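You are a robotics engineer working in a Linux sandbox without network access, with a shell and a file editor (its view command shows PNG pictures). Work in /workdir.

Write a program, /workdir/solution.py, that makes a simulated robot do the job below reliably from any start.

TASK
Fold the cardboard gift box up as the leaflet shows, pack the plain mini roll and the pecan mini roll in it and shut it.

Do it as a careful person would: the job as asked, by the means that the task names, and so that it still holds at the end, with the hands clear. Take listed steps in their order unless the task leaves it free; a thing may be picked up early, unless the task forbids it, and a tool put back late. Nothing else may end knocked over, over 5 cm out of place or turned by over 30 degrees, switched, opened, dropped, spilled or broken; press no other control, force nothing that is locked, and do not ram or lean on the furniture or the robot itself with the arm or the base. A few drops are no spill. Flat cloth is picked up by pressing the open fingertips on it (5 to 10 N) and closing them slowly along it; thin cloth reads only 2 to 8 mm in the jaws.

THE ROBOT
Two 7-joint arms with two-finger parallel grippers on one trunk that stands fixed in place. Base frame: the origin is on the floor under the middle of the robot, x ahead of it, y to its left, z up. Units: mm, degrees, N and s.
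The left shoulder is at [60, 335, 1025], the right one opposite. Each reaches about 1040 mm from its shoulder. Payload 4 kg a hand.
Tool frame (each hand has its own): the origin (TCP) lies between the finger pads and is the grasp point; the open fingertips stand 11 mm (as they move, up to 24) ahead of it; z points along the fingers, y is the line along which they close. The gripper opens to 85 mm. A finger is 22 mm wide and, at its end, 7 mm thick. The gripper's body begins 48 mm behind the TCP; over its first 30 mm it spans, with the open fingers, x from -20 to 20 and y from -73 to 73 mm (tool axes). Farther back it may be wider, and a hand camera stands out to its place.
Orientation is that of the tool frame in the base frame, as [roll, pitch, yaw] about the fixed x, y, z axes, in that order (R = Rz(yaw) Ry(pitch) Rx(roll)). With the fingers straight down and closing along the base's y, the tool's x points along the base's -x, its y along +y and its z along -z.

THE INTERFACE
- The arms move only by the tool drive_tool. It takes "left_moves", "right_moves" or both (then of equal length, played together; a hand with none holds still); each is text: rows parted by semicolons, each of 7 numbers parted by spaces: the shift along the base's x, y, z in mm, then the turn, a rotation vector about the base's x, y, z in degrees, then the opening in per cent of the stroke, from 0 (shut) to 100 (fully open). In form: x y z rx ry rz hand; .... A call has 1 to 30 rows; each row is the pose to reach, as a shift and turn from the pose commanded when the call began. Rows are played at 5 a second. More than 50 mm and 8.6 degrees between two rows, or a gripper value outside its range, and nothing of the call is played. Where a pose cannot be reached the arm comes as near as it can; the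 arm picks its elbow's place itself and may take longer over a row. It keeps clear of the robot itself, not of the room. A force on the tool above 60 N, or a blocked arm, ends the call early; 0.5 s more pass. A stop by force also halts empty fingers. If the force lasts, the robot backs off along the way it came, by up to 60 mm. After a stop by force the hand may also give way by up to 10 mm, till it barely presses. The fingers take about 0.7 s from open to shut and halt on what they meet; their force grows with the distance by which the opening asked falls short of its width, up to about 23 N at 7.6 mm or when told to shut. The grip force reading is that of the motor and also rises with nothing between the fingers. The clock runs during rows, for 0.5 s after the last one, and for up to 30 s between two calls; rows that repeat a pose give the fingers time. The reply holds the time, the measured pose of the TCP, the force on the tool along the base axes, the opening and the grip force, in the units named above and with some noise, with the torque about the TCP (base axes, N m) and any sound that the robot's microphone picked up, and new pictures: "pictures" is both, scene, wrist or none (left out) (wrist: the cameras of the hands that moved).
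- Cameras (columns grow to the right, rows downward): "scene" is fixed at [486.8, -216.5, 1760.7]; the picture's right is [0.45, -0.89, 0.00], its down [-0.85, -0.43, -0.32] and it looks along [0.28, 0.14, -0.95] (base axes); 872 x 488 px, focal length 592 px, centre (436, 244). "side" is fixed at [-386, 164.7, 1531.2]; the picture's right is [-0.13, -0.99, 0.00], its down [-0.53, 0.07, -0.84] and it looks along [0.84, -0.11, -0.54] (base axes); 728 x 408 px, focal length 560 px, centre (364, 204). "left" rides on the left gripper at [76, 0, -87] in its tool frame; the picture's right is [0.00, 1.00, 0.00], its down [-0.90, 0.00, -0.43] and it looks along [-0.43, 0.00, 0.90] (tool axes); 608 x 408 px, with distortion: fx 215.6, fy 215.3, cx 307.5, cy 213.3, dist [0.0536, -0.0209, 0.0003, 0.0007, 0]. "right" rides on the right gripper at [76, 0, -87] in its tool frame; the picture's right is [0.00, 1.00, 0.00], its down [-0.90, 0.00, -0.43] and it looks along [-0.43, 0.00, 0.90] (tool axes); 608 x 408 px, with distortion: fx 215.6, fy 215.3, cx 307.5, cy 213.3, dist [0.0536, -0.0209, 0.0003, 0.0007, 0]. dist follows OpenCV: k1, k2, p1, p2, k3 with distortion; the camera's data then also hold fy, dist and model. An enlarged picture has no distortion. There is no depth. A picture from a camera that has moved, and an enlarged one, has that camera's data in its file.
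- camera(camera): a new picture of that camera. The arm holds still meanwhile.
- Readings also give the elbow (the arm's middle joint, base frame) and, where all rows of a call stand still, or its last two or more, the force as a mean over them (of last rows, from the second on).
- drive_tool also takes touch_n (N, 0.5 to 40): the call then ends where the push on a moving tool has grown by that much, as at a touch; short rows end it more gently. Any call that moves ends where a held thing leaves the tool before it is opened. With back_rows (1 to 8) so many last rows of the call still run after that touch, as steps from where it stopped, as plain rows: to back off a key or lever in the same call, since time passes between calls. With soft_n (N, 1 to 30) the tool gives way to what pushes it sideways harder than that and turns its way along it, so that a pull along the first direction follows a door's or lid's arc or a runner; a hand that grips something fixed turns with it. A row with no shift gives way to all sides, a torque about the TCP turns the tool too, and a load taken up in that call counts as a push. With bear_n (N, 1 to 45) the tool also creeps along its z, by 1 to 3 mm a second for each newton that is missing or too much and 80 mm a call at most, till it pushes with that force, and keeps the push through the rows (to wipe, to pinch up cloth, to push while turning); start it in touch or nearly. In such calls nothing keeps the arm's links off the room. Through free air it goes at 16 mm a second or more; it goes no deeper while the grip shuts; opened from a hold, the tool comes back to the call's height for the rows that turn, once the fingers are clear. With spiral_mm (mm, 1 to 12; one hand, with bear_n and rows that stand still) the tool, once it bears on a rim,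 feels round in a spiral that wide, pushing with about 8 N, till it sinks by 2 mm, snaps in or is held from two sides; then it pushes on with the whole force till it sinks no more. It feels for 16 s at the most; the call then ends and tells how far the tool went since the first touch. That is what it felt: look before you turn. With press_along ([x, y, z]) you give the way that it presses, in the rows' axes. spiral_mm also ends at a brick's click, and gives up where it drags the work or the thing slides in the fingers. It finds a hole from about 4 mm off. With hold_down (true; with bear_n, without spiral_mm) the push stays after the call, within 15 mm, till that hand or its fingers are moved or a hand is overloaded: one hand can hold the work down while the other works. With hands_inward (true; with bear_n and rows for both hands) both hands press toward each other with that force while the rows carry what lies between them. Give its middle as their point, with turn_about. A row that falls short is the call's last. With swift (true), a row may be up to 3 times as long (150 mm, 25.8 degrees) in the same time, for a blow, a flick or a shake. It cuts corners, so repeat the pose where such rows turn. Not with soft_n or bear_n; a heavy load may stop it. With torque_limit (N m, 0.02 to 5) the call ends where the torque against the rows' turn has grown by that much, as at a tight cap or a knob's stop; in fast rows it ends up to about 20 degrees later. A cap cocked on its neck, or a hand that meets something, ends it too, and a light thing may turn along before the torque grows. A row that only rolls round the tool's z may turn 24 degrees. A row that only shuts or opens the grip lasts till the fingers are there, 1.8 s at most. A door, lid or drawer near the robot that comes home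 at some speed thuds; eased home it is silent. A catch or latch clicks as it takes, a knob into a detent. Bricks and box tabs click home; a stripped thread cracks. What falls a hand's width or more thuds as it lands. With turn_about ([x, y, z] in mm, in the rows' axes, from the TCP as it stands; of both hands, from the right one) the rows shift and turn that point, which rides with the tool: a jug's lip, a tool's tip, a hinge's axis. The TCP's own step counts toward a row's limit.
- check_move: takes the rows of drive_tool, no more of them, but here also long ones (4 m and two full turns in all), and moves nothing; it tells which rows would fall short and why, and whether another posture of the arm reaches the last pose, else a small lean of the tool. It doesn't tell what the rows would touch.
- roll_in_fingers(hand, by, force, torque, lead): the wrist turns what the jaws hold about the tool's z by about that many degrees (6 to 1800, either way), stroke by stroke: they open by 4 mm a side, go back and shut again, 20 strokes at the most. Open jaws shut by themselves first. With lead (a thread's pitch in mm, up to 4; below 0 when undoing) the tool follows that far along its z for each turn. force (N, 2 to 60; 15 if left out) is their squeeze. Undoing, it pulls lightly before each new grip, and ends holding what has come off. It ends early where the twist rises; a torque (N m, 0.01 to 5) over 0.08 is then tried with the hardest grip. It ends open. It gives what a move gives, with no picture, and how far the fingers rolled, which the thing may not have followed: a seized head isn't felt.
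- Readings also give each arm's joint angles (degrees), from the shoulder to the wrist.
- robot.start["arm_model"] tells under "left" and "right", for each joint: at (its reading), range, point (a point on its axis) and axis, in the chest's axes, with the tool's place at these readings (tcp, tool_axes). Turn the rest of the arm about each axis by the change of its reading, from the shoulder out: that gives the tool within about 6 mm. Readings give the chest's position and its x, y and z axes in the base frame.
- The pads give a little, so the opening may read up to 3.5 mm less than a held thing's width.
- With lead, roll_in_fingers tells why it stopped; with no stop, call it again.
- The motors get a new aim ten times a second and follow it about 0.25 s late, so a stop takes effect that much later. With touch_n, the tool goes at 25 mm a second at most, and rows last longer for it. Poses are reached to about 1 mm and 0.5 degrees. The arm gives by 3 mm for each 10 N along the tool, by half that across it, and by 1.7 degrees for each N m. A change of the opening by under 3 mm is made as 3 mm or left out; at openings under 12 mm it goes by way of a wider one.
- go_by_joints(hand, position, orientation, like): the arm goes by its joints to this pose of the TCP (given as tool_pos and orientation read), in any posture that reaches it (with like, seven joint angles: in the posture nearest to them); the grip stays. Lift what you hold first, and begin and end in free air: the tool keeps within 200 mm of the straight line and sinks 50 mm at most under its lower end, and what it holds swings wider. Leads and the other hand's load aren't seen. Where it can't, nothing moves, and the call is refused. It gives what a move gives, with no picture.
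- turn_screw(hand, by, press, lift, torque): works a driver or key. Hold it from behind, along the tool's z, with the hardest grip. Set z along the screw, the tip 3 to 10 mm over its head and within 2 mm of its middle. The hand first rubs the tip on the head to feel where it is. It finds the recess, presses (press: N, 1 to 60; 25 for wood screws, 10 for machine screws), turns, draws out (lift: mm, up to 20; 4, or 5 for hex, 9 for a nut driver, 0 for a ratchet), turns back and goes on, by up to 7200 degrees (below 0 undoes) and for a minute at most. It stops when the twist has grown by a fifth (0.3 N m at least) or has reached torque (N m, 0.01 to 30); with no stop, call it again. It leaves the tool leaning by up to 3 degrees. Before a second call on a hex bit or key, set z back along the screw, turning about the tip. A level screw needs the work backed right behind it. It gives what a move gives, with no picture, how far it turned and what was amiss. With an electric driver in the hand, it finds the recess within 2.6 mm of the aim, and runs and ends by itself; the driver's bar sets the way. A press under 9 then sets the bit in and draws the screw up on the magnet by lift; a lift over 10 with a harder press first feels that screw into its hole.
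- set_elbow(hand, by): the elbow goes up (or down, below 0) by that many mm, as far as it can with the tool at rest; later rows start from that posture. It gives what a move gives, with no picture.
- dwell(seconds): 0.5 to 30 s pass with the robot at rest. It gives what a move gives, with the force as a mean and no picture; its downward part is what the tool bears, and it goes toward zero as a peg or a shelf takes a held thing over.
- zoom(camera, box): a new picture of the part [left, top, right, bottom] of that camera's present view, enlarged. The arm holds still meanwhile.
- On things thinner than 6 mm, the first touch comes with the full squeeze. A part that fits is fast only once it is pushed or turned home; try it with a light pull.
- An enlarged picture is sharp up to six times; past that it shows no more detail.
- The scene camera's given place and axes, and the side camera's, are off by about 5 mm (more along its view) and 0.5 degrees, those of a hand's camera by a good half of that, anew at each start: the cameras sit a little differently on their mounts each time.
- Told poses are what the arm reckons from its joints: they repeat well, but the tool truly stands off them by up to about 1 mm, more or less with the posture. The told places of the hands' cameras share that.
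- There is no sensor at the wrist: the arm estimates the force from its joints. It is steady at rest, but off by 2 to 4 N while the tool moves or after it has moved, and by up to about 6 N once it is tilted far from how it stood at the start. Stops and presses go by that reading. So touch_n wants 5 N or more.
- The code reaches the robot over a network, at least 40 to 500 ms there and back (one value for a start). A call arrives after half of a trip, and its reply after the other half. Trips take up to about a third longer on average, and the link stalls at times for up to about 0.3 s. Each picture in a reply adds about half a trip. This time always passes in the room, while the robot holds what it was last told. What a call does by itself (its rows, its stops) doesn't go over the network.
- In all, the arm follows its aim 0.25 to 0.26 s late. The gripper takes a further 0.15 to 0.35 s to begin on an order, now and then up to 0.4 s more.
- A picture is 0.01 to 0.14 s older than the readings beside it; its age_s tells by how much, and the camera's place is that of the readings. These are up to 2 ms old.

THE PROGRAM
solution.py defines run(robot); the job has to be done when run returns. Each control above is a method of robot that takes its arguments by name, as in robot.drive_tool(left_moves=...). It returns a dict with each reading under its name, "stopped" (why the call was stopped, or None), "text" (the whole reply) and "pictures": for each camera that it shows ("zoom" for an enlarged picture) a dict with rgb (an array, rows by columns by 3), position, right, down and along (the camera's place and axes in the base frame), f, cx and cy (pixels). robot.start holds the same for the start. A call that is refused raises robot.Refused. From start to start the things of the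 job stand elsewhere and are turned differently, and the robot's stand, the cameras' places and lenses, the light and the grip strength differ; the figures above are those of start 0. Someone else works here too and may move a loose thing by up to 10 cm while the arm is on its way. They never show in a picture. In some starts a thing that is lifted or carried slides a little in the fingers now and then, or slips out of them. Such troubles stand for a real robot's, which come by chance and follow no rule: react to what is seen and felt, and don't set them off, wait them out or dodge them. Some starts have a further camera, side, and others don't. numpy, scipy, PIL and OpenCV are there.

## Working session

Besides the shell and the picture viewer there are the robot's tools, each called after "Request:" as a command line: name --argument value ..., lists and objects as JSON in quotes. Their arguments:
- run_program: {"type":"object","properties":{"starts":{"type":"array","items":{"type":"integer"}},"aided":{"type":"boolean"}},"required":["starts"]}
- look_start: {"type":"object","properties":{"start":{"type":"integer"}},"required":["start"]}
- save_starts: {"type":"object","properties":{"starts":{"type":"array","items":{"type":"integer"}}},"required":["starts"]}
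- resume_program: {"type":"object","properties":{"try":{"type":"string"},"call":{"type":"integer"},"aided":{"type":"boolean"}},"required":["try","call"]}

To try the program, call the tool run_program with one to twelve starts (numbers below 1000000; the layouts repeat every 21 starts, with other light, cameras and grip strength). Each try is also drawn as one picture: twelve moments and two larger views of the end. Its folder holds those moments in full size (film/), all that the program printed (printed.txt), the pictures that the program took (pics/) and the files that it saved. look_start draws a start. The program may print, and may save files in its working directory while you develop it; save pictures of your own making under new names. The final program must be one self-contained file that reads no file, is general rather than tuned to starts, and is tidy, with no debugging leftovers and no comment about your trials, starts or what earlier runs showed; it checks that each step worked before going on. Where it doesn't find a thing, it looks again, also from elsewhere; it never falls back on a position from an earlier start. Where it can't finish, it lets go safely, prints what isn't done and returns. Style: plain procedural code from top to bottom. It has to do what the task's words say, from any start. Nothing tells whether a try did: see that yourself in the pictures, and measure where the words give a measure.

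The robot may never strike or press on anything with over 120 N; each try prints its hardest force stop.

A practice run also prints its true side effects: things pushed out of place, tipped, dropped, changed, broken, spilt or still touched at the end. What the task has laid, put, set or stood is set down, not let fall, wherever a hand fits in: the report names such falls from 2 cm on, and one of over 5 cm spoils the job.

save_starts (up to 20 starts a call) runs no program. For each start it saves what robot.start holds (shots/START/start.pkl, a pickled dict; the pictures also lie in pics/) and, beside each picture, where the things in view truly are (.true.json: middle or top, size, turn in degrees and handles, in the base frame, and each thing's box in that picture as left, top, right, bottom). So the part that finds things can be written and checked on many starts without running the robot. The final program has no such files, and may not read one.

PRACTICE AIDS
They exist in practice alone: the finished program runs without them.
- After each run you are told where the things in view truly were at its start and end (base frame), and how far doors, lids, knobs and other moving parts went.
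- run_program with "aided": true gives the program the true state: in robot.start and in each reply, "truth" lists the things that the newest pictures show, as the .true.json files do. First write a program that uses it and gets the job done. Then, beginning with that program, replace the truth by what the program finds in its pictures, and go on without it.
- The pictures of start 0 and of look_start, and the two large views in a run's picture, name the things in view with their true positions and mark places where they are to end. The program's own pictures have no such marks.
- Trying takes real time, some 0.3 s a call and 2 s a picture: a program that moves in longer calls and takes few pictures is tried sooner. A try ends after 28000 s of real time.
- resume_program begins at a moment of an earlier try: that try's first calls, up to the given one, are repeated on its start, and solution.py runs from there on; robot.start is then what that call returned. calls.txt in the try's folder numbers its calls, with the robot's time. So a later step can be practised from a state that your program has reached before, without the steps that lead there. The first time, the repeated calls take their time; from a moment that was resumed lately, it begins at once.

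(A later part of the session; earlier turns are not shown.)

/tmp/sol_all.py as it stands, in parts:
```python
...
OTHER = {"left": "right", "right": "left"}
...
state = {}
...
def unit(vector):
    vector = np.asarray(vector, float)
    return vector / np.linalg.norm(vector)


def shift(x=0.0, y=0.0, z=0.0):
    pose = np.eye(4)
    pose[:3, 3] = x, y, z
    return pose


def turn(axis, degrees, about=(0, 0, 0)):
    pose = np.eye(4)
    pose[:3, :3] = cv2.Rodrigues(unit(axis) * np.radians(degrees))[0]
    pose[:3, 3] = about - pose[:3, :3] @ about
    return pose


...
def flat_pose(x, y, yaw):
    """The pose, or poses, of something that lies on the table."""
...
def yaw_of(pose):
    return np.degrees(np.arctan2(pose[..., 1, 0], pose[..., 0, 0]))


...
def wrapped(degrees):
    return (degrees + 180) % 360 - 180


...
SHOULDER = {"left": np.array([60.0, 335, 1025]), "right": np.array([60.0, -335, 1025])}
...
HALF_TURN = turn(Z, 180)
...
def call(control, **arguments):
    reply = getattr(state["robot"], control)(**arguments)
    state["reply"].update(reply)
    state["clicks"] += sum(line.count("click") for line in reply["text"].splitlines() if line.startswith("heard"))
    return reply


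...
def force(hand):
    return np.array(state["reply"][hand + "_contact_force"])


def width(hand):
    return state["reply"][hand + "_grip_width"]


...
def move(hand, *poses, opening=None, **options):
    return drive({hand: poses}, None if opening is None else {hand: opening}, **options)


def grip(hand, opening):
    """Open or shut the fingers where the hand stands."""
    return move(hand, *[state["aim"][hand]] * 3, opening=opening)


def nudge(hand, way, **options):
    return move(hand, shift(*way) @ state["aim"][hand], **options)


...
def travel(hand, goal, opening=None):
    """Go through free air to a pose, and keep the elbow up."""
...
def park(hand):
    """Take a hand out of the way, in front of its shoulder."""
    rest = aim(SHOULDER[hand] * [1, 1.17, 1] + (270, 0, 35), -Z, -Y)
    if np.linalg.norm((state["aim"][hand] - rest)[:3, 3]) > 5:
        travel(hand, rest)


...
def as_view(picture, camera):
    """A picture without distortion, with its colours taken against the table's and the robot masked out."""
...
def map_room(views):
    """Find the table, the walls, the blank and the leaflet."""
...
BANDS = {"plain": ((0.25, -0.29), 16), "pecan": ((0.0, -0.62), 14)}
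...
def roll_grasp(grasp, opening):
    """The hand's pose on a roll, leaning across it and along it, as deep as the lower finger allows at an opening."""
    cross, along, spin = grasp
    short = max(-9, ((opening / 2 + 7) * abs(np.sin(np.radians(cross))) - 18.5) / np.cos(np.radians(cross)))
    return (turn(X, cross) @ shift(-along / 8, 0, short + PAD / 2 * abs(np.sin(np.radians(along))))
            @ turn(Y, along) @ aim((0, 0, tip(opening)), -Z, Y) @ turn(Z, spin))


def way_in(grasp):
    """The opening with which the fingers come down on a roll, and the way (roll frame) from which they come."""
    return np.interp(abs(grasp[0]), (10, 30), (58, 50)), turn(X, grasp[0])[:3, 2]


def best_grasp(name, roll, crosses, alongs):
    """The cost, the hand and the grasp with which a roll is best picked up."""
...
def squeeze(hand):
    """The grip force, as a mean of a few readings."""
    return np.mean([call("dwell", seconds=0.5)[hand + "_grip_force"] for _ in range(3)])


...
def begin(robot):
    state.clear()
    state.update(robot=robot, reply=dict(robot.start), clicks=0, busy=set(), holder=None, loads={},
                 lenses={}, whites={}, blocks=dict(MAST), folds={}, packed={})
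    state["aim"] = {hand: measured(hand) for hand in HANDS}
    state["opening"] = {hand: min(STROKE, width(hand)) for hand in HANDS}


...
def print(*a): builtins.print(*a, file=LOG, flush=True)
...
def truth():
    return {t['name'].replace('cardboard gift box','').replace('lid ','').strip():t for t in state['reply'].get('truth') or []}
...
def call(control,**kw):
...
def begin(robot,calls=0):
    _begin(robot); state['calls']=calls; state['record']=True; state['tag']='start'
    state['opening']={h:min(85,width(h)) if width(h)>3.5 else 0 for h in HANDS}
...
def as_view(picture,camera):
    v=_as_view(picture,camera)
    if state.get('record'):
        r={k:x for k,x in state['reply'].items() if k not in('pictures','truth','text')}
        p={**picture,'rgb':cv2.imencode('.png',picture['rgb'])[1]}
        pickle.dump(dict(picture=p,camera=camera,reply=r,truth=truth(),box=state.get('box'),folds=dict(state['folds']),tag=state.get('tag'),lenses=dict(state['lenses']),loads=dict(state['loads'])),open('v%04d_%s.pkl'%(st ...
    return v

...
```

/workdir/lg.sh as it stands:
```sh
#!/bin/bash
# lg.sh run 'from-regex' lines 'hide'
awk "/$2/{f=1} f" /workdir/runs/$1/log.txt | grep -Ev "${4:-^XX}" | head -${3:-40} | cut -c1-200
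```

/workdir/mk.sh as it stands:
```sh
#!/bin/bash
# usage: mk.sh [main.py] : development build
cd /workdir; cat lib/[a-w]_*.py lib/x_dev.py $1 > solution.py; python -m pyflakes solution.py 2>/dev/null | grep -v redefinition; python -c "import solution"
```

Request:
run_program --starts '[30,32,11]' --aided true

```text
start 30: the program ran to its end; ended at 349 s after 242 calls; force stops 0; side effects: gx plain broken; picture: runs/091_start30/film.png
truly, at the start (base frame, mm): cardboard gift box middle [453.0, -201.0, 741.0], turned -28.0 degrees; plain mini roll middle [692.0, -737.0, 767.0], turned 148.0 degrees; cardboard gift box inside top [453.0, -199.0, 743.0], turned -28.0 degrees; pecan mini roll middle [557.0, -652.0, 767.0], turned 148.0 degrees; cardboard gift box back wall middle [493.0, -124.0, 741.0], turned to -0.0 degrees (shut 90.0, open 0.0); cardboard gift box lid middle [531.0, -53.0, 741.0], turned to -0.0 degrees (shut 90.0, open 0.0); cardboard gift box right lid wing middle [618.0, -95.0, 741.0], turned to 0.0 degrees (shut 90.0, open 0.0); cardboard gift box right back ear middle [588.0, -175.0, 741.0], turned to 0.0 degrees (shut 90.0, open 0.0); cardboard gift box lid flap middle [566.0, 15.0, 741.0], turned to 0.0 degrees (shut 90.0, open 0.0); cardboard gift box left lid wing middle [446.0, -5.0, 741.0], turned to 0.0 degrees (shut 90.0, open 0.0); cardboard gift box left back ear middle [397.0, -74.0, 741.0], turned to 0.0 degrees (shut 90.0, open 0.0); cardboard gift box right side middle [549.0, -251.0, 741.0], turned to 0.0 degrees (shut 90.0, open 0.0); cardboard gift box left side middle [356.0, -150.0, 741.0], turned to 0.0 degrees (shut 90.0, open 0.0); cardboard gift box front wall middle [412.0, -277.0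, 741.0], turned to -0.0 degrees (shut 90.0, open 0.0); cardboard gift box right front ear middle [508.0, -328.0, 741.0], turned to -0.0 degrees (shut 90.0, open 0.0); cardboard gift box wall top middle [399.0, -302.0, 741.0], turned to -0.0 degrees (shut 90.0, open 0.0)
truly, at the end (base frame, mm): cardboard gift box middle [453.0, -201.0, 741.0], turned -28.0 degrees; plain mini roll middle [692.0, -736.0, 767.0], turned 148.0 degrees; cardboard gift box inside top [453.0, -199.0, 743.0], turned -28.0 degrees; pecan mini roll middle [559.0, -651.0, 767.0], turned 149.0 degrees; cardboard gift box inner wall middle [387.0, -326.0, 741.0], turned to -0.0 degrees (shut 90.0, open 0.0); cardboard gift box wall top middle [399.0, -302.0, 741.0], turned to -0.0 degrees (shut 90.0, open 0.0); cardboard gift box front wall middle [412.0, -277.0, 741.0], turned to -0.0 degrees (shut 90.0, open 0.0); cardboard gift box left front ear middle [316.0, -227.0, 741.0], turned to -0.0 degrees (shut 90.0, open 0.0); cardboard gift box right front ear middle [508.0, -328.0, 741.0], turned to -0.0 degrees (shut 90.0, open 0.0); cardboard gift box left side middle [356.0, -150.0, 741.0], turned to 0.0 degrees (shut 90.0, open 0.0); cardboard gift box right side middle [549.0, -251.0, 741.0], turned to 0.0 degrees (shut 90.0, open 0.0); cardboard gift box back wall middle [493.0, -124.0, 741.0], turned to -0.0 degrees (shut 90.0, open 0.0)
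truly, parts that move: cardboard gift box back wall turns from 90 (shut) to 0 (open) degrees: -0 at the start, -0 to -0 on the way, -0 at the end; cardboard gift box lid turns from 90 (shut) to 0 (open) degrees: -0 at the start, -0 to -0 on the way, -0 at the end; cardboard gift box right lid wing turns from 90 (shut) to 0 (open) degrees: 0 at the start, 0 to 0 on the way, 0 at the end; cardboard gift box right back ear turns from 90 (shut) to 0 (open) degrees: 0 at the start, 0 to 0 on the way, 0 at the end; cardboard gift box lid flap turns from 90 (shut) to 0 (open) degrees: 0 at the start, 0 to 0 on the way, 0 at the end; cardboard gift box left lid wing turns from 90 (shut) to 0 (open) degrees: 0 at the start, 0 to 0 on the way, 0 at the end; cardboard gift box left back ear turns from 90 (shut) to 0 (open) degrees: 0 at the start, 0 to 0 on the way, 0 at the end; cardboard gift box right side turns from 90 (shut) to 0 (open) degrees: 0 at the start, 0 to 0 on the way, 0 at the end

start 32: the program ran to its end; ended at 313 s after 243 calls; force stops 0; side effects: none; picture: runs/091_start32/film.png
truly, at the start (base frame, mm): cardboard gift box middle [401.0, -216.0, 741.0], turned 151.0 degrees; plain mini roll middle [403.0, -618.0, 767.0], turned -6.0 degrees; cardboard gift box inside top [401.0, -218.0, 743.0], turned 151.0 degrees; pecan mini roll middle [562.0, -635.0, 767.0], turned -6.0 degrees; narrow serving board middle [482.0, -626.0, 744.0], turned -96.0 degrees; cardboard gift box right front ear middle [348.0, -88.0, 741.0], turned to -0.0 degrees (shut 90.0, open 0.0); cardboard gift box inner wall middle [469.0, -92.0, 741.0], turned to -0.0 degrees (shut 90.0, open 0.0); cardboard gift box wall top middle [456.0, -116.0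, 741.0], turned to -0.0 degrees (shut 90.0, open 0.0); cardboard gift box front wall middle [443.0, -141.0, 741.0], turned to -0.0 degrees (shut 90.0, open 0.0); cardboard gift box left lid wing middle [406.0, -412.0, 741.0], turned to 0.0 degrees (shut 90.0, open 0.0); cardboard gift box right side middle [306.0, -164.0, 741.0], turned to 0.0 degrees (shut 90.0, open 0.0); cardboard gift box left back ear middle [456.0, -344.0, 741.0], turned to 0.0 degrees (shut 90.0, open 0.0); cardboard gift box lid flap middle [285.0, -430.0, 741.0], turned to 0.0 degrees (shut 90.0, open 0.0); cardboard gift box left front ear middle [539.0, -191.0, 741.0], turned to -0.0 degrees (shut 90.0, open 0.0); cardboard gift box lid middle [321.0, -363.0, 741.0], turned to -0.0 degrees (shut 90.0, open 0.0); cardboard gift box right back ear middle [265.0, -240.0, 741.0], turned to 0.0 degrees (shut 90.0, open 0.0)
truly, at the end (base frame, mm): cardboard gift box middle [401.0, -216.0, 741.0], turned 151.0 degrees; plain mini roll middle [398.0, -619.0, 767.0], turned -6.0 degrees; cardboard gift box inside top [401.0, -218.0, 743.0], turned 151.0 degrees; pecan mini roll middle [562.0, -637.0, 767.0], turned -5.0 degrees; cardboard gift box lid middle [321.0, -363.0, 741.0], turned to -0.0 degrees (shut 90.0, open 0.0); cardboard gift box lid flap middle [285.0, -430.0, 741.0], turned to 0.0 degrees (shut 90.0, open 0.0); cardboard gift box left lid wing middle [406.0, -412.0, 741.0], turned to 0.0 degrees (shut 90.0, open 0.0); cardboard gift box back wall middle [360.0, -292.0, 741.0], turned to -0.0 degrees (shut 90.0, open 0.0); cardboard gift box right lid wing middle [234.0, -319.0, 741.0], turned to 0.0 degrees (shut 90.0, open 0.0); cardboard gift box left back ear middle [456.0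, -344.0, 741.0], turned to 0.0 degrees (shut 90.0, open 0.0); cardboard gift box right back ear middle [265.0, -240.0, 741.0], turned to 0.0 degrees (shut 90.0, open 0.0); cardboard gift box left side middle [497.0, -268.0, 741.0], turned to 0.0 degrees (shut 90.0, open 0.0); cardboard gift box right side middle [306.0, -164.0, 741.0], turned to 0.0 degrees (shut 90.0, open 0.0); cardboard gift box front wall middle [443.0, -141.0, 741.0], turned to -0.0 degrees (shut 90.0, open 0.0); narrow serving board middle [484.0, -629.0, 744.0], turned -95.0 degrees; cardboard gift box left front ear middle [539.0, -191.0, 741.0], turned to -0.0 degrees (shut 90.0, open 0.0)
truly, parts that move: cardboard gift box right front ear turns from 90 (shut) to 0 (open) degrees: -0 at the start, -0 to -0 on the way, -0 at the end; cardboard gift box inner wall turns from 90 (shut) to 0 (open) degrees: -0 at the start, -0 to -0 on the way, -0 at the end; cardboard gift box wall top turns from 90 (shut) to 0 (open) degrees: -0 at the start, -0 to -0 on the way, -0 at the end; cardboard gift box front wall turns from 90 (shut) to 0 (open) degrees: -0 at the start, -0 to -0 on the way, -0 at the end; cardboard gift box left lid wing turns from 90 (shut) to 0 (open) degrees: 0 at the start, 0 to 0 on the way, 0 at the end; cardboard gift box right side turns from 90 (shut) to 0 (open) degrees: 0 at the start, 0 to 0 on the way, 0 at the end; cardboard gift box left back ear turns from 90 (shut) to 0 (open) degrees: 0 at the start, 0 to 0 on the way, 0 at the end; cardboard gift box lid flap turns from 90 (shut) to 0 (open) degrees: 0 at the start, 0 to 0 on the way, 0 at the end

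start 11: the program ran to its end; ended at 358 s after 245 calls; force stops 0; side effects: none; picture: runs/091_start11/film.png
truly, at the start (base frame, mm): cardboard gift box middle [401.0, -216.0, 741.0], turned 151.0 degrees; plain mini roll middle [403.0, -618.0, 767.0], turned -6.0 degrees; cardboard gift box inside top [401.0, -218.0, 743.0], turned 151.0 degrees; pecan mini roll middle [562.0, -635.0, 767.0], turned -6.0 degrees; narrow serving board middle [483.0, -626.0, 744.0], turned -96.0 degrees; cardboard gift box left lid wing middle [406.0, -412.0, 741.0], turned to 0.0 degrees (shut 90.0, open 0.0); cardboard gift box lid flap middle [285.0, -430.0, 741.0], turned to 0.0 degrees (shut 90.0, open 0.0); cardboard gift box lid middle [321.0, -363.0, 741.0], turned to -0.0 degrees (shut 90.0, open 0.0); cardboard gift box inner wall middle [469.0, -92.0, 741.0], turned to -0.0 degrees (shut 90.0, open 0.0); cardboard gift box wall top middle [456.0, -116.0, 741.0], turned to -0.0 degrees (shut 90.0, open 0.0); cardboard gift box front wall middle [443.0, -140.0, 741.0], turned to -0.0 degrees (shut 90.0, open 0.0); cardboard gift box left back ear middle [456.0, -343.0, 741.0], turned to 0.0 degrees (shut 90.0, open 0.0); cardboard gift box right front ear middle [348.0, -88.0, 741.0], turned to -0.0 degrees (shut 90.0, open 0.0); cardboard gift box left front ear middle [539.0, -191.0, 741.0], turned to -0.0 degrees (shut 90.0, open 0.0); cardboard gift box right side middle [306.0, -164.0, 741.0], turned to 0.0 degrees (shut 90.0, open 0.0); cardboard gift box back wall middle [360.0, -292.0, 741.0], turned to -0.0 degrees (shut 90.0, open 0.0)
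truly, at the end (base frame, mm): cardboard gift box middle [401.0, -216.0, 741.0], turned 151.0 degrees; plain mini roll middle [400.0, -620.0, 767.0], turned -6.0 degrees; cardboard gift box inside top [401.0, -218.0, 743.0], turned 151.0 degrees; pecan mini roll middle [564.0, -635.0, 767.0], turned -6.0 degrees; cardboard gift box lid middle [321.0, -363.0, 741.0], turned to -0.0 degrees (shut 90.0, open 0.0); cardboard gift box lid flap middle [285.0, -430.0, 741.0], turned to 0.0 degrees (shut 90.0, open 0.0); cardboard gift box left lid wing middle [406.0, -412.0, 741.0], turned to 0.0 degrees (shut 90.0, open 0.0); cardboard gift box back wall middle [360.0, -292.0, 741.0], turned to -0.0 degrees (shut 90.0, open 0.0); cardboard gift box right lid wing middle [234.0, -319.0, 741.0], turned to 0.0 degrees (shut 90.0, open 0.0); cardboard gift box left back ear middle [456.0, -343.0, 741.0], turned to 0.0 degrees (shut 90.0, open 0.0); cardboard gift box right back ear middle [265.0, -240.0, 741.0], turned to 0.0 degrees (shut 90.0, open 0.0); cardboard gift box left side middle [497.0, -268.0, 741.0], turned to 0.0 degrees (shut 90.0, open 0.0); cardboard gift box right side middle [306.0, -164.0, 741.0], turned to 0.0 degrees (shut 90.0, open 0.0); cardboard gift box front wall middle [443.0, -140.0, 741.0], turned to -0.0 degrees (shut 90.0, open 0.0); narrow serving board middle [484.0, -627.0, 744.0], turned -96.0 degrees; cardboard gift box left front ear middle [539.0, -191.0, 741.0], turned to -0.0 degrees (shut 90.0, open 0.0)
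truly, parts that move: cardboard gift box left lid wing turns from 90 (shut) to 0 (open) degrees: 0 at the start, 0 to 0 on the way, 0 at the end; cardboard gift box lid flap turns from 90 (shut) to 0 (open) degrees: 0 at the start, 0 to 0 on the way, 0 at the end; cardboard gift box lid turns from 90 (shut) to 0 (open) degrees: -0 at the start, -0 to -0 on the way, -0 at the end; cardboard gift box inner wall turns from 90 (shut) to 0 (open) degrees: -0 at the start, -0 to -0 on the way, -0 at the end; cardboard gift box wall top turns from 90 (shut) to 0 (open) degrees: -0 at the start, -0 to -0 on the way, -0 at the end; cardboard gift box front wall turns from 90 (shut) to 0 (open) degrees: -0 at the start, -0 to -0 on the way, -0 at the end; cardboard gift box left back ear turns from 90 (shut) to 0 (open) degrees: 0 at the start, 0 to 0 on the way, 0 at the end; cardboard gift box right front ear turns from 90 (shut) to 0 (open) degrees: -0 at the start, -0 to -0 on the way, -0 at the end
```

```bash
cd /workdir; cat runs/091_start*/log.txt
```

```text
plain 38.4/2.6 F3 38.1/0.9/1.2 z1 | 38.4/3.3 F2 37.5/1.8/1.4 | 38.1/2.9 F4 37.2/0.5/0.1 | 37.5/1.8 F2 37.2/0.7/0.6 | 38.1/1.8 F2 37.5/0.9/0.5 z-12 | 37.5/2.3 F2 37.2/0.9/1.0 | 38.1/1.5 F1 36.7/0.1/0.3 | 38.1/1.7 F1 36.7/0.1/0.1 | 38.1/1.3 F3 37.2/0.8/0.9 z-4 | 37.5/1.9 F2 37.5/0.8/0.4 | 37.5/1.7 F2 37.2/0.4/0.6 | 38.1/1.6 F2 37.5/1.1/0.3 |
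    STOP stopped in row 1 (right hand): the held thing left the tool; the commanded pose is now the measured 
    STOP stopped in row 1 (right hand): the held thing left the tool; the commanded pose is now the measured 
    STOP stopped in row 3 (right hand): the held thing left the tool; the commanded pose is now the measured 
pecan 40.0/0.0 38.9/0.3!(1.9) 38.9/0.8/0.8 z-11 | 40.0/0.9 47.3/0.2(1.7) 38.9/0.6!/0.4 | 40.9/0.0 38.1/0.6(1.5) 38.1/1.2/0.7 | 40.3/0.0 38.1/1.0(1.5) 38.1/0.3/0.9 | 40.0/0.1 31.9/8.1(1.5) 38.4/0.3!/0.3 z-12 | 40.3/0.1 38.1/1.2(1.4) 38.1/1.6!/0.9 | 40.0/0.5 40.0/0.3(0.9) 40.0/0.1/0.1 | 40.3/0.0 38.1/0.8(1.5) 38.1/1.6/0.5 | 40.0/0.0 46.5/0.4(1.5) 38.4/0.6!/0.6 z-12 | 40.3/0.4 38.1/0.4(1.5) 38.1/1.2/0.8 | 40.0/0.7 38.4/0.1!(1.7) 38.4/0.1/0.6 | 40.0/0.1 40.0/0.1(1.0) 40.0/0.1/0.1 |
plain 38.4/4.5 F6 36.0/2.7!/3.1 z-10 | 37.9/4.3 F4 37.6/3.0!/1.8 | 30.0/10.1 F6 36.4/0.1/0.2 | 37.2/0.5 F1 36.8/0.1/0.0 | 37.2/0.3 F-0 37.2/0.3/0.3 z-13 | 37.2/0.6 F-1 37.2/0.1/0.0 | 37.6/0.4 F-1 37.2/0.1/0.0 | 37.6/0.3 F1 37.6/0.0/0.0 | 36.8/0.8 F2 36.8/0.1/0.4 z-13 | 37.2/1.3 F1 36.8/0.0/0.3 | 37.2/0.8 F2 37.2/0.2/0.0 | 37.2/0.2 F-0 37.2/0.0/0.0 |
    STOP stopped in row 3 (right hand): the held thing left the tool; the commanded pose is now the measured 
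    STOP stopped in row 3 (right hand): the held thing left the tool; the commanded pose is now the measured 
    STOP stopped in row 3 (right hand): the held thing left the tool; the commanded pose is now the measured 
    STOP stopped in row 3 (right hand): the held thing left the tool; the commanded pose is now the measured 
    STOP stopped in row 1 (right hand): the held thing left the tool; the commanded pose is now the measured 
    STOP stopped in row 3 (right hand): the held thing left the tool; the commanded pose is now the measured 
pecan 40.4/0.2 37.9/1.9(1.3) 37.9/1.7/1.5 z-4 | 40.0/0.4 37.6/1.6(1.4) 37.6/1.5/1.8 | 40.8/0.3 37.9/1.7(1.1) 37.9/1.0/1.0 | 40.4/0.0 37.6/1.9(1.4) 37.9/1.6/1.4 | 38.4/1.0 38.9/1.0(0.9) 38.4/1.4/0.9 z-11 | 40.8/0.1 38.4/1.6(1.4) 38.4/1.4/1.4 | 40.4/0.7 37.9/1.7(1.3) 37.9/1.3/1.2 | 40.8/0.8 38.4/1.5!(1.3) 38.4/1.8/1.2 | 40.4/0.1 37.9/1.2(1.1) 37.9/1.2/1.2 z-4 | 40.8/0.6 38.4/1.3(1.5) 38.4/0.9/1.3 | 40.4/0.4 37.9/1.8(1.3) 37.9/1.4/1.6 | 40.0/0.1 36.0/2.7(1.4) 36.0/2.7/2.6 |
plain 38.1/2.1 F2 38.1/1.6/1.4 z-1 | 38.1/3.9 F4 37.4/1.5/1.6 | 38.1/2.5 F6 37.7/1.6/1.3 | 38.1/3.6 F2 37.4/1.6/1.9 | 38.1/2.9 F3 37.7/1.4/1.3 z-3 | 37.7/2.7 F6 37.4/2.0/1.5 | 38.1/2.7 F5 37.7/1.7/1.1 | 37.7/3.2 F4 37.4/1.8/1.7 | 38.1/2.4 F2 37.7/1.7/1.4 z-4 | 37.7/3.2 F4 37.4/1.7/1.2 | 38.1/2.6 F2 37.7/2.2/1.8 | 37.7/3.3 F3 37.4/1.9/1.6 |
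    STOP stopped in row 3 (right hand): the held thing left the tool; the commanded pose is now the measured 
pecan 40.3/0.4 38.1/1.7(1.0) 38.1/1.4/1.5 z-3 | 40.0/0.8 38.5/1.9(1.3) 38.5/1.0/0.7 | 40.7/0.5 38.1/0.9(1.0) 38.1/0.5/1.2 | 40.3/0.4 37.7/1.1(1.3) 38.1/1.7/1.6 | 40.0/0.4 38.1/0.0!(1.7) 38.1/0.0/0.1 z-12 | 40.0/0.1 37.4/0.7(1.3) 37.4/0.1/0.2 | 40.7/0.1 37.7/0.5(1.3) 37.7/0.0/0.1 | 40.0/0.2 40.0/0.2(0.9) 40.0/0.0/0.1 | 40.0/0.1 40.0/0.0(0.8) 40.0/0.0/0.0 z-12 | 40.0/0.0 40.0/0.1(0.8) 40.0/0.1/0.1 | 40.0/0.0 40.0/0.1(0.9) 40.0/0.1/0.0 | 40.0/0.1 40.0/0.1(0.8) 40.0/0.0/0.0 |
```

```bash
cd /workdir && cat > src/e46.py <<'E'


def troll(n,h='scene'):
    call('camera',camera=h); t=truth().get(n+' mini roll')
    return shift(z=t['centre'][2]-740)@flat_pose(*t['centre'][:2],t['yaw'])
def wf(h,r): return '%.1f/%.1f%s'%(width(h),r[h+'_grip_force'],'!'*bool(r['stopped']))
def run(robot):
    begin(robot); map_room([as_view(p,c) for c,p in robot.start['pictures'].items()]); state['record']=False
    park('left'); park('right')
    for n in BANDS:
        R=troll(n); cost,h,g=best_grasp(n,R,[0],range(-45,46,15)); wide,way=way_in(g); park(OTHER[h])
        travel(h,shift(z=70)@R@roll_grasp(g,wide),wide); G=R@roll_grasp(g,38); out=[]
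        for k in range(9):
            move(h,shift(z=24)@G@shift(y=(0,1,-1)[k%3]),opening=46); top=state['aim'][h]; grip(h,36.3); a='%.1f'%width(h); grip(h,37.8); a+=',%.1f '%width(h); f=force(h)
            if n=='plain': r=move(h,shift(z=-27)@top,step=2)
            else: r=move(h,*[shift(z=-z)@top@turn(Y,4*(-1)**i*(z<26.5),np.array([0,0,14.])) for i,z in enumerate([3,6,*np.arange(7,27.1,1)])],swing=8.5)
            a+=wf(h,r)+' F%.0f '%(force(h)-f)[2]
            a+=wf(h,nudge(h,16*Z,step=4)); a+='/%.1f'%squeeze(h)
            if k%3==0:
                nudge(h,25*Z,step=12); up=state['aim'][h]; d=unit((SHOULDER[h]-up[:3,3])*(1,1,0))
                for j in range(3): move(h,shift(*(120*d))@up,up,step=25)
                a+=' z%d/%.1f'%(troll(n,h)[2,3]-767-38,squeeze(h)); nudge(h,-25*Z,step=8)
            nudge(h,-13*Z,step=4); grip(h,46); out.append(a+' |')
            if k%3==0:
                nudge(h,40*Z); R2=troll(n,h); R2=R2 if abs(wrapped(yaw_of(R2)-yaw_of(R)))<90 else R2@HALF_TURN; G=R2@roll_grasp(g,38)
        print(n,*out)
        grip(h,50); nudge(h,60*Z); park(h)
E
./mk.sh src/e46.py
```

```text
(no output)
```

Request:
run_program --starts '[30,11]' --aided true

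```text
start 30: the program ran to its end; ended at 459 s after 266 calls; force stops 0; side effects: gx plain broken; picture: runs/092_start30/film.png
truly, at the start (base frame, mm): cardboard gift box middle [453.0, -201.0, 741.0], turned -28.0 degrees; plain mini roll middle [692.0, -737.0, 767.0], turned 148.0 degrees; cardboard gift box inside top [453.0, -199.0, 743.0], turned -28.0 degrees; pecan mini roll middle [557.0, -652.0, 767.0], turned 148.0 degrees; cardboard gift box back wall middle [493.0, -124.0, 741.0], turned to -0.0 degrees (shut 90.0, open 0.0); cardboard gift box lid middle [531.0, -53.0, 741.0], turned to -0.0 degrees (shut 90.0, open 0.0); cardboard gift box right lid wing middle [618.0, -95.0, 741.0], turned to 0.0 degrees (shut 90.0, open 0.0); cardboard gift box right back ear middle [588.0, -175.0, 741.0], turned to 0.0 degrees (shut 90.0, open 0.0); cardboard gift box lid flap middle [566.0, 15.0, 741.0], turned to 0.0 degrees (shut 90.0, open 0.0); cardboard gift box left lid wing middle [446.0, -5.0, 741.0], turned to 0.0 degrees (shut 90.0, open 0.0); cardboard gift box left back ear middle [397.0, -74.0, 741.0], turned to 0.0 degrees (shut 90.0, open 0.0); cardboard gift box right side middle [549.0, -251.0, 741.0], turned to 0.0 degrees (shut 90.0, open 0.0); cardboard gift box left side middle [356.0, -150.0, 741.0], turned to 0.0 degrees (shut 90.0, open 0.0); cardboard gift box front wall middle [412.0, -277.0, 741.0], turned to -0.0 degrees (shut 90.0, open 0.0); cardboard gift box right front ear middle [508.0, -328.0, 741.0], turned to -0.0 degrees (shut 90.0, open 0.0); cardboard gift box wall top middle [399.0, -302.0, 741.0], turned to -0.0 degrees (shut 90.0, open 0.0)
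truly, at the end (base frame, mm): cardboard gift box middle [453.0, -201.0, 741.0], turned -28.0 degrees; plain mini roll middle [689.0, -746.0, 766.0], turned 150.0 degrees; cardboard gift box inside top [453.0, -199.0, 743.0], turned -28.0 degrees; pecan mini roll middle [539.0, -645.0, 767.0], turned 148.0 degrees; cardboard gift box inner wall middle [387.0, -326.0, 741.0], turned to -0.0 degrees (shut 90.0, open 0.0); cardboard gift box wall top middle [399.0, -302.0, 741.0], turned to -0.0 degrees (shut 90.0, open 0.0); cardboard gift box front wall middle [412.0, -277.0, 741.0], turned to -0.0 degrees (shut 90.0, open 0.0); cardboard gift box left front ear middle [316.0, -227.0, 741.0], turned to -0.0 degrees (shut 90.0, open 0.0); cardboard gift box right front ear middle [508.0, -328.0, 741.0], turned to -0.0 degrees (shut 90.0, open 0.0); cardboard gift box left side middle [356.0, -150.0, 741.0], turned to 0.0 degrees (shut 90.0, open 0.0); cardboard gift box right side middle [549.0, -251.0, 741.0], turned to 0.0 degrees (shut 90.0, open 0.0); cardboard gift box back wall middle [493.0, -124.0, 741.0], turned to -0.0 degrees (shut 90.0, open 0.0)
truly, parts that move: cardboard gift box back wall turns from 90 (shut) to 0 (open) degrees: -0 at the start, -0 to -0 on the way, -0 at the end; cardboard gift box lid turns from 90 (shut) to 0 (open) degrees: -0 at the start, -0 to -0 on the way, -0 at the end; cardboard gift box right lid wing turns from 90 (shut) to 0 (open) degrees: 0 at the start, 0 to 0 on the way, 0 at the end; cardboard gift box right back ear turns from 90 (shut) to 0 (open) degrees: 0 at the start, 0 to 0 on the way, 0 at the end; cardboard gift box lid flap turns from 90 (shut) to 0 (open) degrees: 0 at the start, 0 to 0 on the way,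 0 at the end; cardboard gift box left lid wing turns from 90 (shut) to 0 (open) degrees: 0 at the start, 0 to 0 on the way, 0 at the end; cardboard gift box left back ear turns from 90 (shut) to 0 (open) degrees: 0 at the start, 0 to 0 on the way, 0 at the end; cardboard gift box right side turns from 90 (shut) to 0 (open) degrees: 0 at the start, 0 to 0 on the way, 0 at the end

start 11: the program ran to its end; ended at 477 s after 267 calls; force stops 0; side effects: none; picture: runs/092_start11/film.png
truly, at the start (base frame, mm): cardboard gift box middle [401.0, -216.0, 741.0], turned 151.0 degrees; plain mini roll middle [403.0, -618.0, 767.0], turned -6.0 degrees; cardboard gift box inside top [401.0, -218.0, 743.0], turned 151.0 degrees; pecan mini roll middle [562.0, -635.0, 767.0], turned -6.0 degrees; narrow serving board middle [483.0, -626.0, 744.0], turned -96.0 degrees; cardboard gift box left lid wing middle [406.0, -412.0, 741.0], turned to 0.0 degrees (shut 90.0, open 0.0); cardboard gift box lid flap middle [285.0, -430.0, 741.0], turned to 0.0 degrees (shut 90.0, open 0.0); cardboard gift box lid middle [321.0, -363.0, 741.0], turned to -0.0 degrees (shut 90.0, open 0.0); cardboard gift box inner wall middle [469.0, -92.0, 741.0], turned to -0.0 degrees (shut 90.0, open 0.0); cardboard gift box wall top middle [456.0, -116.0, 741.0], turned to -0.0 degrees (shut 90.0, open 0.0); cardboard gift box front wall middle [443.0, -140.0, 741.0], turned to -0.0 degrees (shut 90.0, open 0.0); cardboard gift box left back ear middle [456.0, -343.0, 741.0], turned to 0.0 degrees (shut 90.0, open 0.0); cardboard gift box right front ear middle [348.0, -88.0, 741.0], turned to -0.0 degrees (shut 90.0, open 0.0); cardboard gift box left front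 ear middle [539.0, -191.0, 741.0], turned to -0.0 degrees (shut 90.0, open 0.0); cardboard gift box right side middle [306.0, -164.0, 741.0], turned to 0.0 degrees (shut 90.0, open 0.0); cardboard gift box back wall middle [360.0, -292.0, 741.0], turned to -0.0 degrees (shut 90.0, open 0.0)
truly, at the end (base frame, mm): cardboard gift box middle [401.0, -216.0, 741.0], turned 151.0 degrees; plain mini roll middle [336.0, -612.0, 767.0], turned 26.0 degrees; cardboard gift box inside top [401.0, -218.0, 743.0], turned 151.0 degrees; pecan mini roll middle [547.0, -638.0, 767.0], turned -5.0 degrees; cardboard gift box lid middle [321.0, -363.0, 741.0], turned to -0.0 degrees (shut 90.0, open 0.0); cardboard gift box lid flap middle [285.0, -430.0, 741.0], turned to 0.0 degrees (shut 90.0, open 0.0); cardboard gift box left lid wing middle [406.0, -412.0, 741.0], turned to 0.0 degrees (shut 90.0, open 0.0); cardboard gift box back wall middle [360.0, -292.0, 741.0], turned to -0.0 degrees (shut 90.0, open 0.0); cardboard gift box right lid wing middle [234.0, -319.0, 741.0], turned to 0.0 degrees (shut 90.0, open 0.0); cardboard gift box left back ear middle [456.0, -343.0, 741.0], turned to 0.0 degrees (shut 90.0, open 0.0); cardboard gift box right back ear middle [265.0, -240.0, 741.0], turned to 0.0 degrees (shut 90.0, open 0.0); cardboard gift box left side middle [497.0, -268.0, 741.0], turned to 0.0 degrees (shut 90.0, open 0.0); cardboard gift box right side middle [306.0, -164.0, 741.0], turned to 0.0 degrees (shut 90.0, open 0.0); cardboard gift box front wall middle [443.0, -140.0, 741.0], turned to -0.0 degrees (shut 90.0, open 0.0); narrow serving board middle [490.0, -630.0, 744.0], turned -95.0 degrees; cardboard gift box left front ear middle [539.0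, -191.0, 741.0], turned to -0.0 degrees (shut 90.0, open 0.0)
truly, parts that move: cardboard gift box left lid wing turns from 90 (shut) to 0 (open) degrees: 0 at the start, 0 to 0 on the way, 0 at the end; cardboard gift box lid flap turns from 90 (shut) to 0 (open) degrees: 0 at the start, 0 to 0 on the way, 0 at the end; cardboard gift box lid turns from 90 (shut) to 0 (open) degrees: -0 at the start, -0 to -0 on the way, -0 at the end; cardboard gift box inner wall turns from 90 (shut) to 0 (open) degrees: -0 at the start, -0 to -0 on the way, -0 at the end; cardboard gift box wall top turns from 90 (shut) to 0 (open) degrees: -0 at the start, -0 to -0 on the way, -0 at the end; cardboard gift box front wall turns from 90 (shut) to 0 (open) degrees: -0 at the start, -0 to -0 on the way, -0 at the end; cardboard gift box left back ear turns from 90 (shut) to 0 (open) degrees: 0 at the start, 0 to 0 on the way, 0 at the end; cardboard gift box right front ear turns from 90 (shut) to 0 (open) degrees: -0 at the start, -0 to -0 on the way, -0 at the end
```

```bash
cd /workdir; cat runs/092_start*/log.txt
```

```text
    STOP stopped in row 4 (right hand): the held thing left the tool; the commanded pose is now the measured 
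plain 36.1,36.1 39.5/2.6 F-2 38.4/0.0!/0.1 z-38/0.1 | 36.4,36.4 37.2/1.3 F2 37.2/0.8/1.2 | 36.4,36.4 37.2/1.7 F2 36.7/1.2/1.1 | 36.1,38.9 36.7/0.2 F2 38.1/0.7/1.3 z-38/0.1 | 36.4,36.4 37.2/1.7 F2 36.7/1.0/0.9 | 36.7,36.7 37.5/1.4 F4 37.2/0.8/0.8 | 36.4,36.4 37.2/2.7 F4 36.7/1.0/0.8 z-4/1.2 | 36.1,36.1 37.2/1.7 F1 36.7/1.6/1.1 | 36.7,36.7 37.5/1.6 F2 37.2/1.4/1.2 |
pecan 36.4,36.4 37.5/1.8 F-1 37.2/2.2/1.5 z0/1.9 | 36.1,36.1 37.5/2.9 F3 37.2/1.7/2.0 | 36.1,38.9 38.4/0.8 F1 38.4/0.6/0.5 | 36.4,36.4 37.2/1.3 F0 37.2/1.5/1.4 z-4/1.2 | 36.1,36.1 37.2/1.2 F0 36.7/1.5/1.0 | 36.1,38.9 38.4/1.0 F-2 38.1/1.0/1.1 | 36.4,36.4 37.2/1.1 F0 37.2/1.3/1.1 z-6/1.4 | 36.4,36.4 37.2/1.9 F1 37.2/1.2/1.4 | 36.4,36.4 37.2/1.4 F1 37.2/1.5/1.4 |
plain 36.0,36.0 37.9/5.1 F14 36.4/0.9/0.9 z-39/0.1 | 36.0,38.9 38.4/1.2 F1 38.4/0.6/1.3 | 36.0,39.1 37.9/2.6 F3 37.9/0.9/1.4 | 36.0,38.9 37.9/0.6 F-0 37.9/0.2/0.7 z-39/0.0 | 36.0,39.1 37.9/0.4 F-0 37.9/0.5/0.3 | 36.0,39.1 37.6/0.7 F-1 37.6/0.6/0.4 | 36.8,36.8 36.8/1.0 F2 36.8/0.2/0.1 z-39/0.1 | 36.8,36.8 37.2/0.0 F2 36.8/0.2/0.5 | 36.0,36.0 36.4/1.0 F2 36.4/0.5/0.1 |
pecan 36.4,36.4 37.2/2.2 F0 37.2/2.0/1.9 z2/2.0 | 36.0,38.9 38.4/0.4 F-1 37.9/0.1/0.0 | 36.4,36.4 36.8/2.1 F0 36.8/1.6/1.0 | 36.8,36.8 37.2/1.3 F1 36.8/0.4/0.3 z-38/0.0 | 36.0,36.0 36.4/1.0 F1 36.4/1.2/0.6 | 36.4,36.4 37.2/1.3 F2 36.8/1.1/0.4 | 36.0,38.9 38.9/0.1 F0 38.9/0.0/0.0 z-38/0.1 | 36.8,36.8 37.2/1.4 F0 37.2/0.9/0.1 | 36.0,39.1 39.1/0.1 F-2 39.1/0.1/0.1 |
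```

```bash
cd /workdir && for r in 088_start22 088_start27 088_start40 088_start28 088_start35 087_start22 087_start35; do echo "## $r"; ./lg.sh $r '== lock' 30 'glance|PLAN' | awk '/^SEEN/{print; exit} {print}' | head -15 | cut -c1-190; done
```

```text
## 088_start22
== lock the front wall
SEEN #315 [450.  26.  -0.] [ 0.8 -1.  -0.4] 
## 088_start27
== lock the front wall
SEEN #335 [ 625.   -1. -165.] [ 0.3 -0.7 -0.2] 
## 088_start40
== lock the front wall
SEEN #447 [ 676.  175. -135.] [-0.   1.4  0.1] 
## 088_start28
== lock the front wall
SEEN #314 [ 451.    3. -180.] [-1.1 -1.1  0. ] 
## 088_start35
== lock the front wall
SEEN #304 [450.  -1.   0.] [ 1.   1.3 -0.1] 
## 087_start22
== lock the front wall
SEEN #317 [451.  26.  -0.] [ 0.8 -1.4 -0.5] 
## 087_start35
== lock the front wall
SEEN #306 [452.  -1.  -0.] [ 1.7  0.8 -0.3] LID 8/-0 RW 51/-99
```

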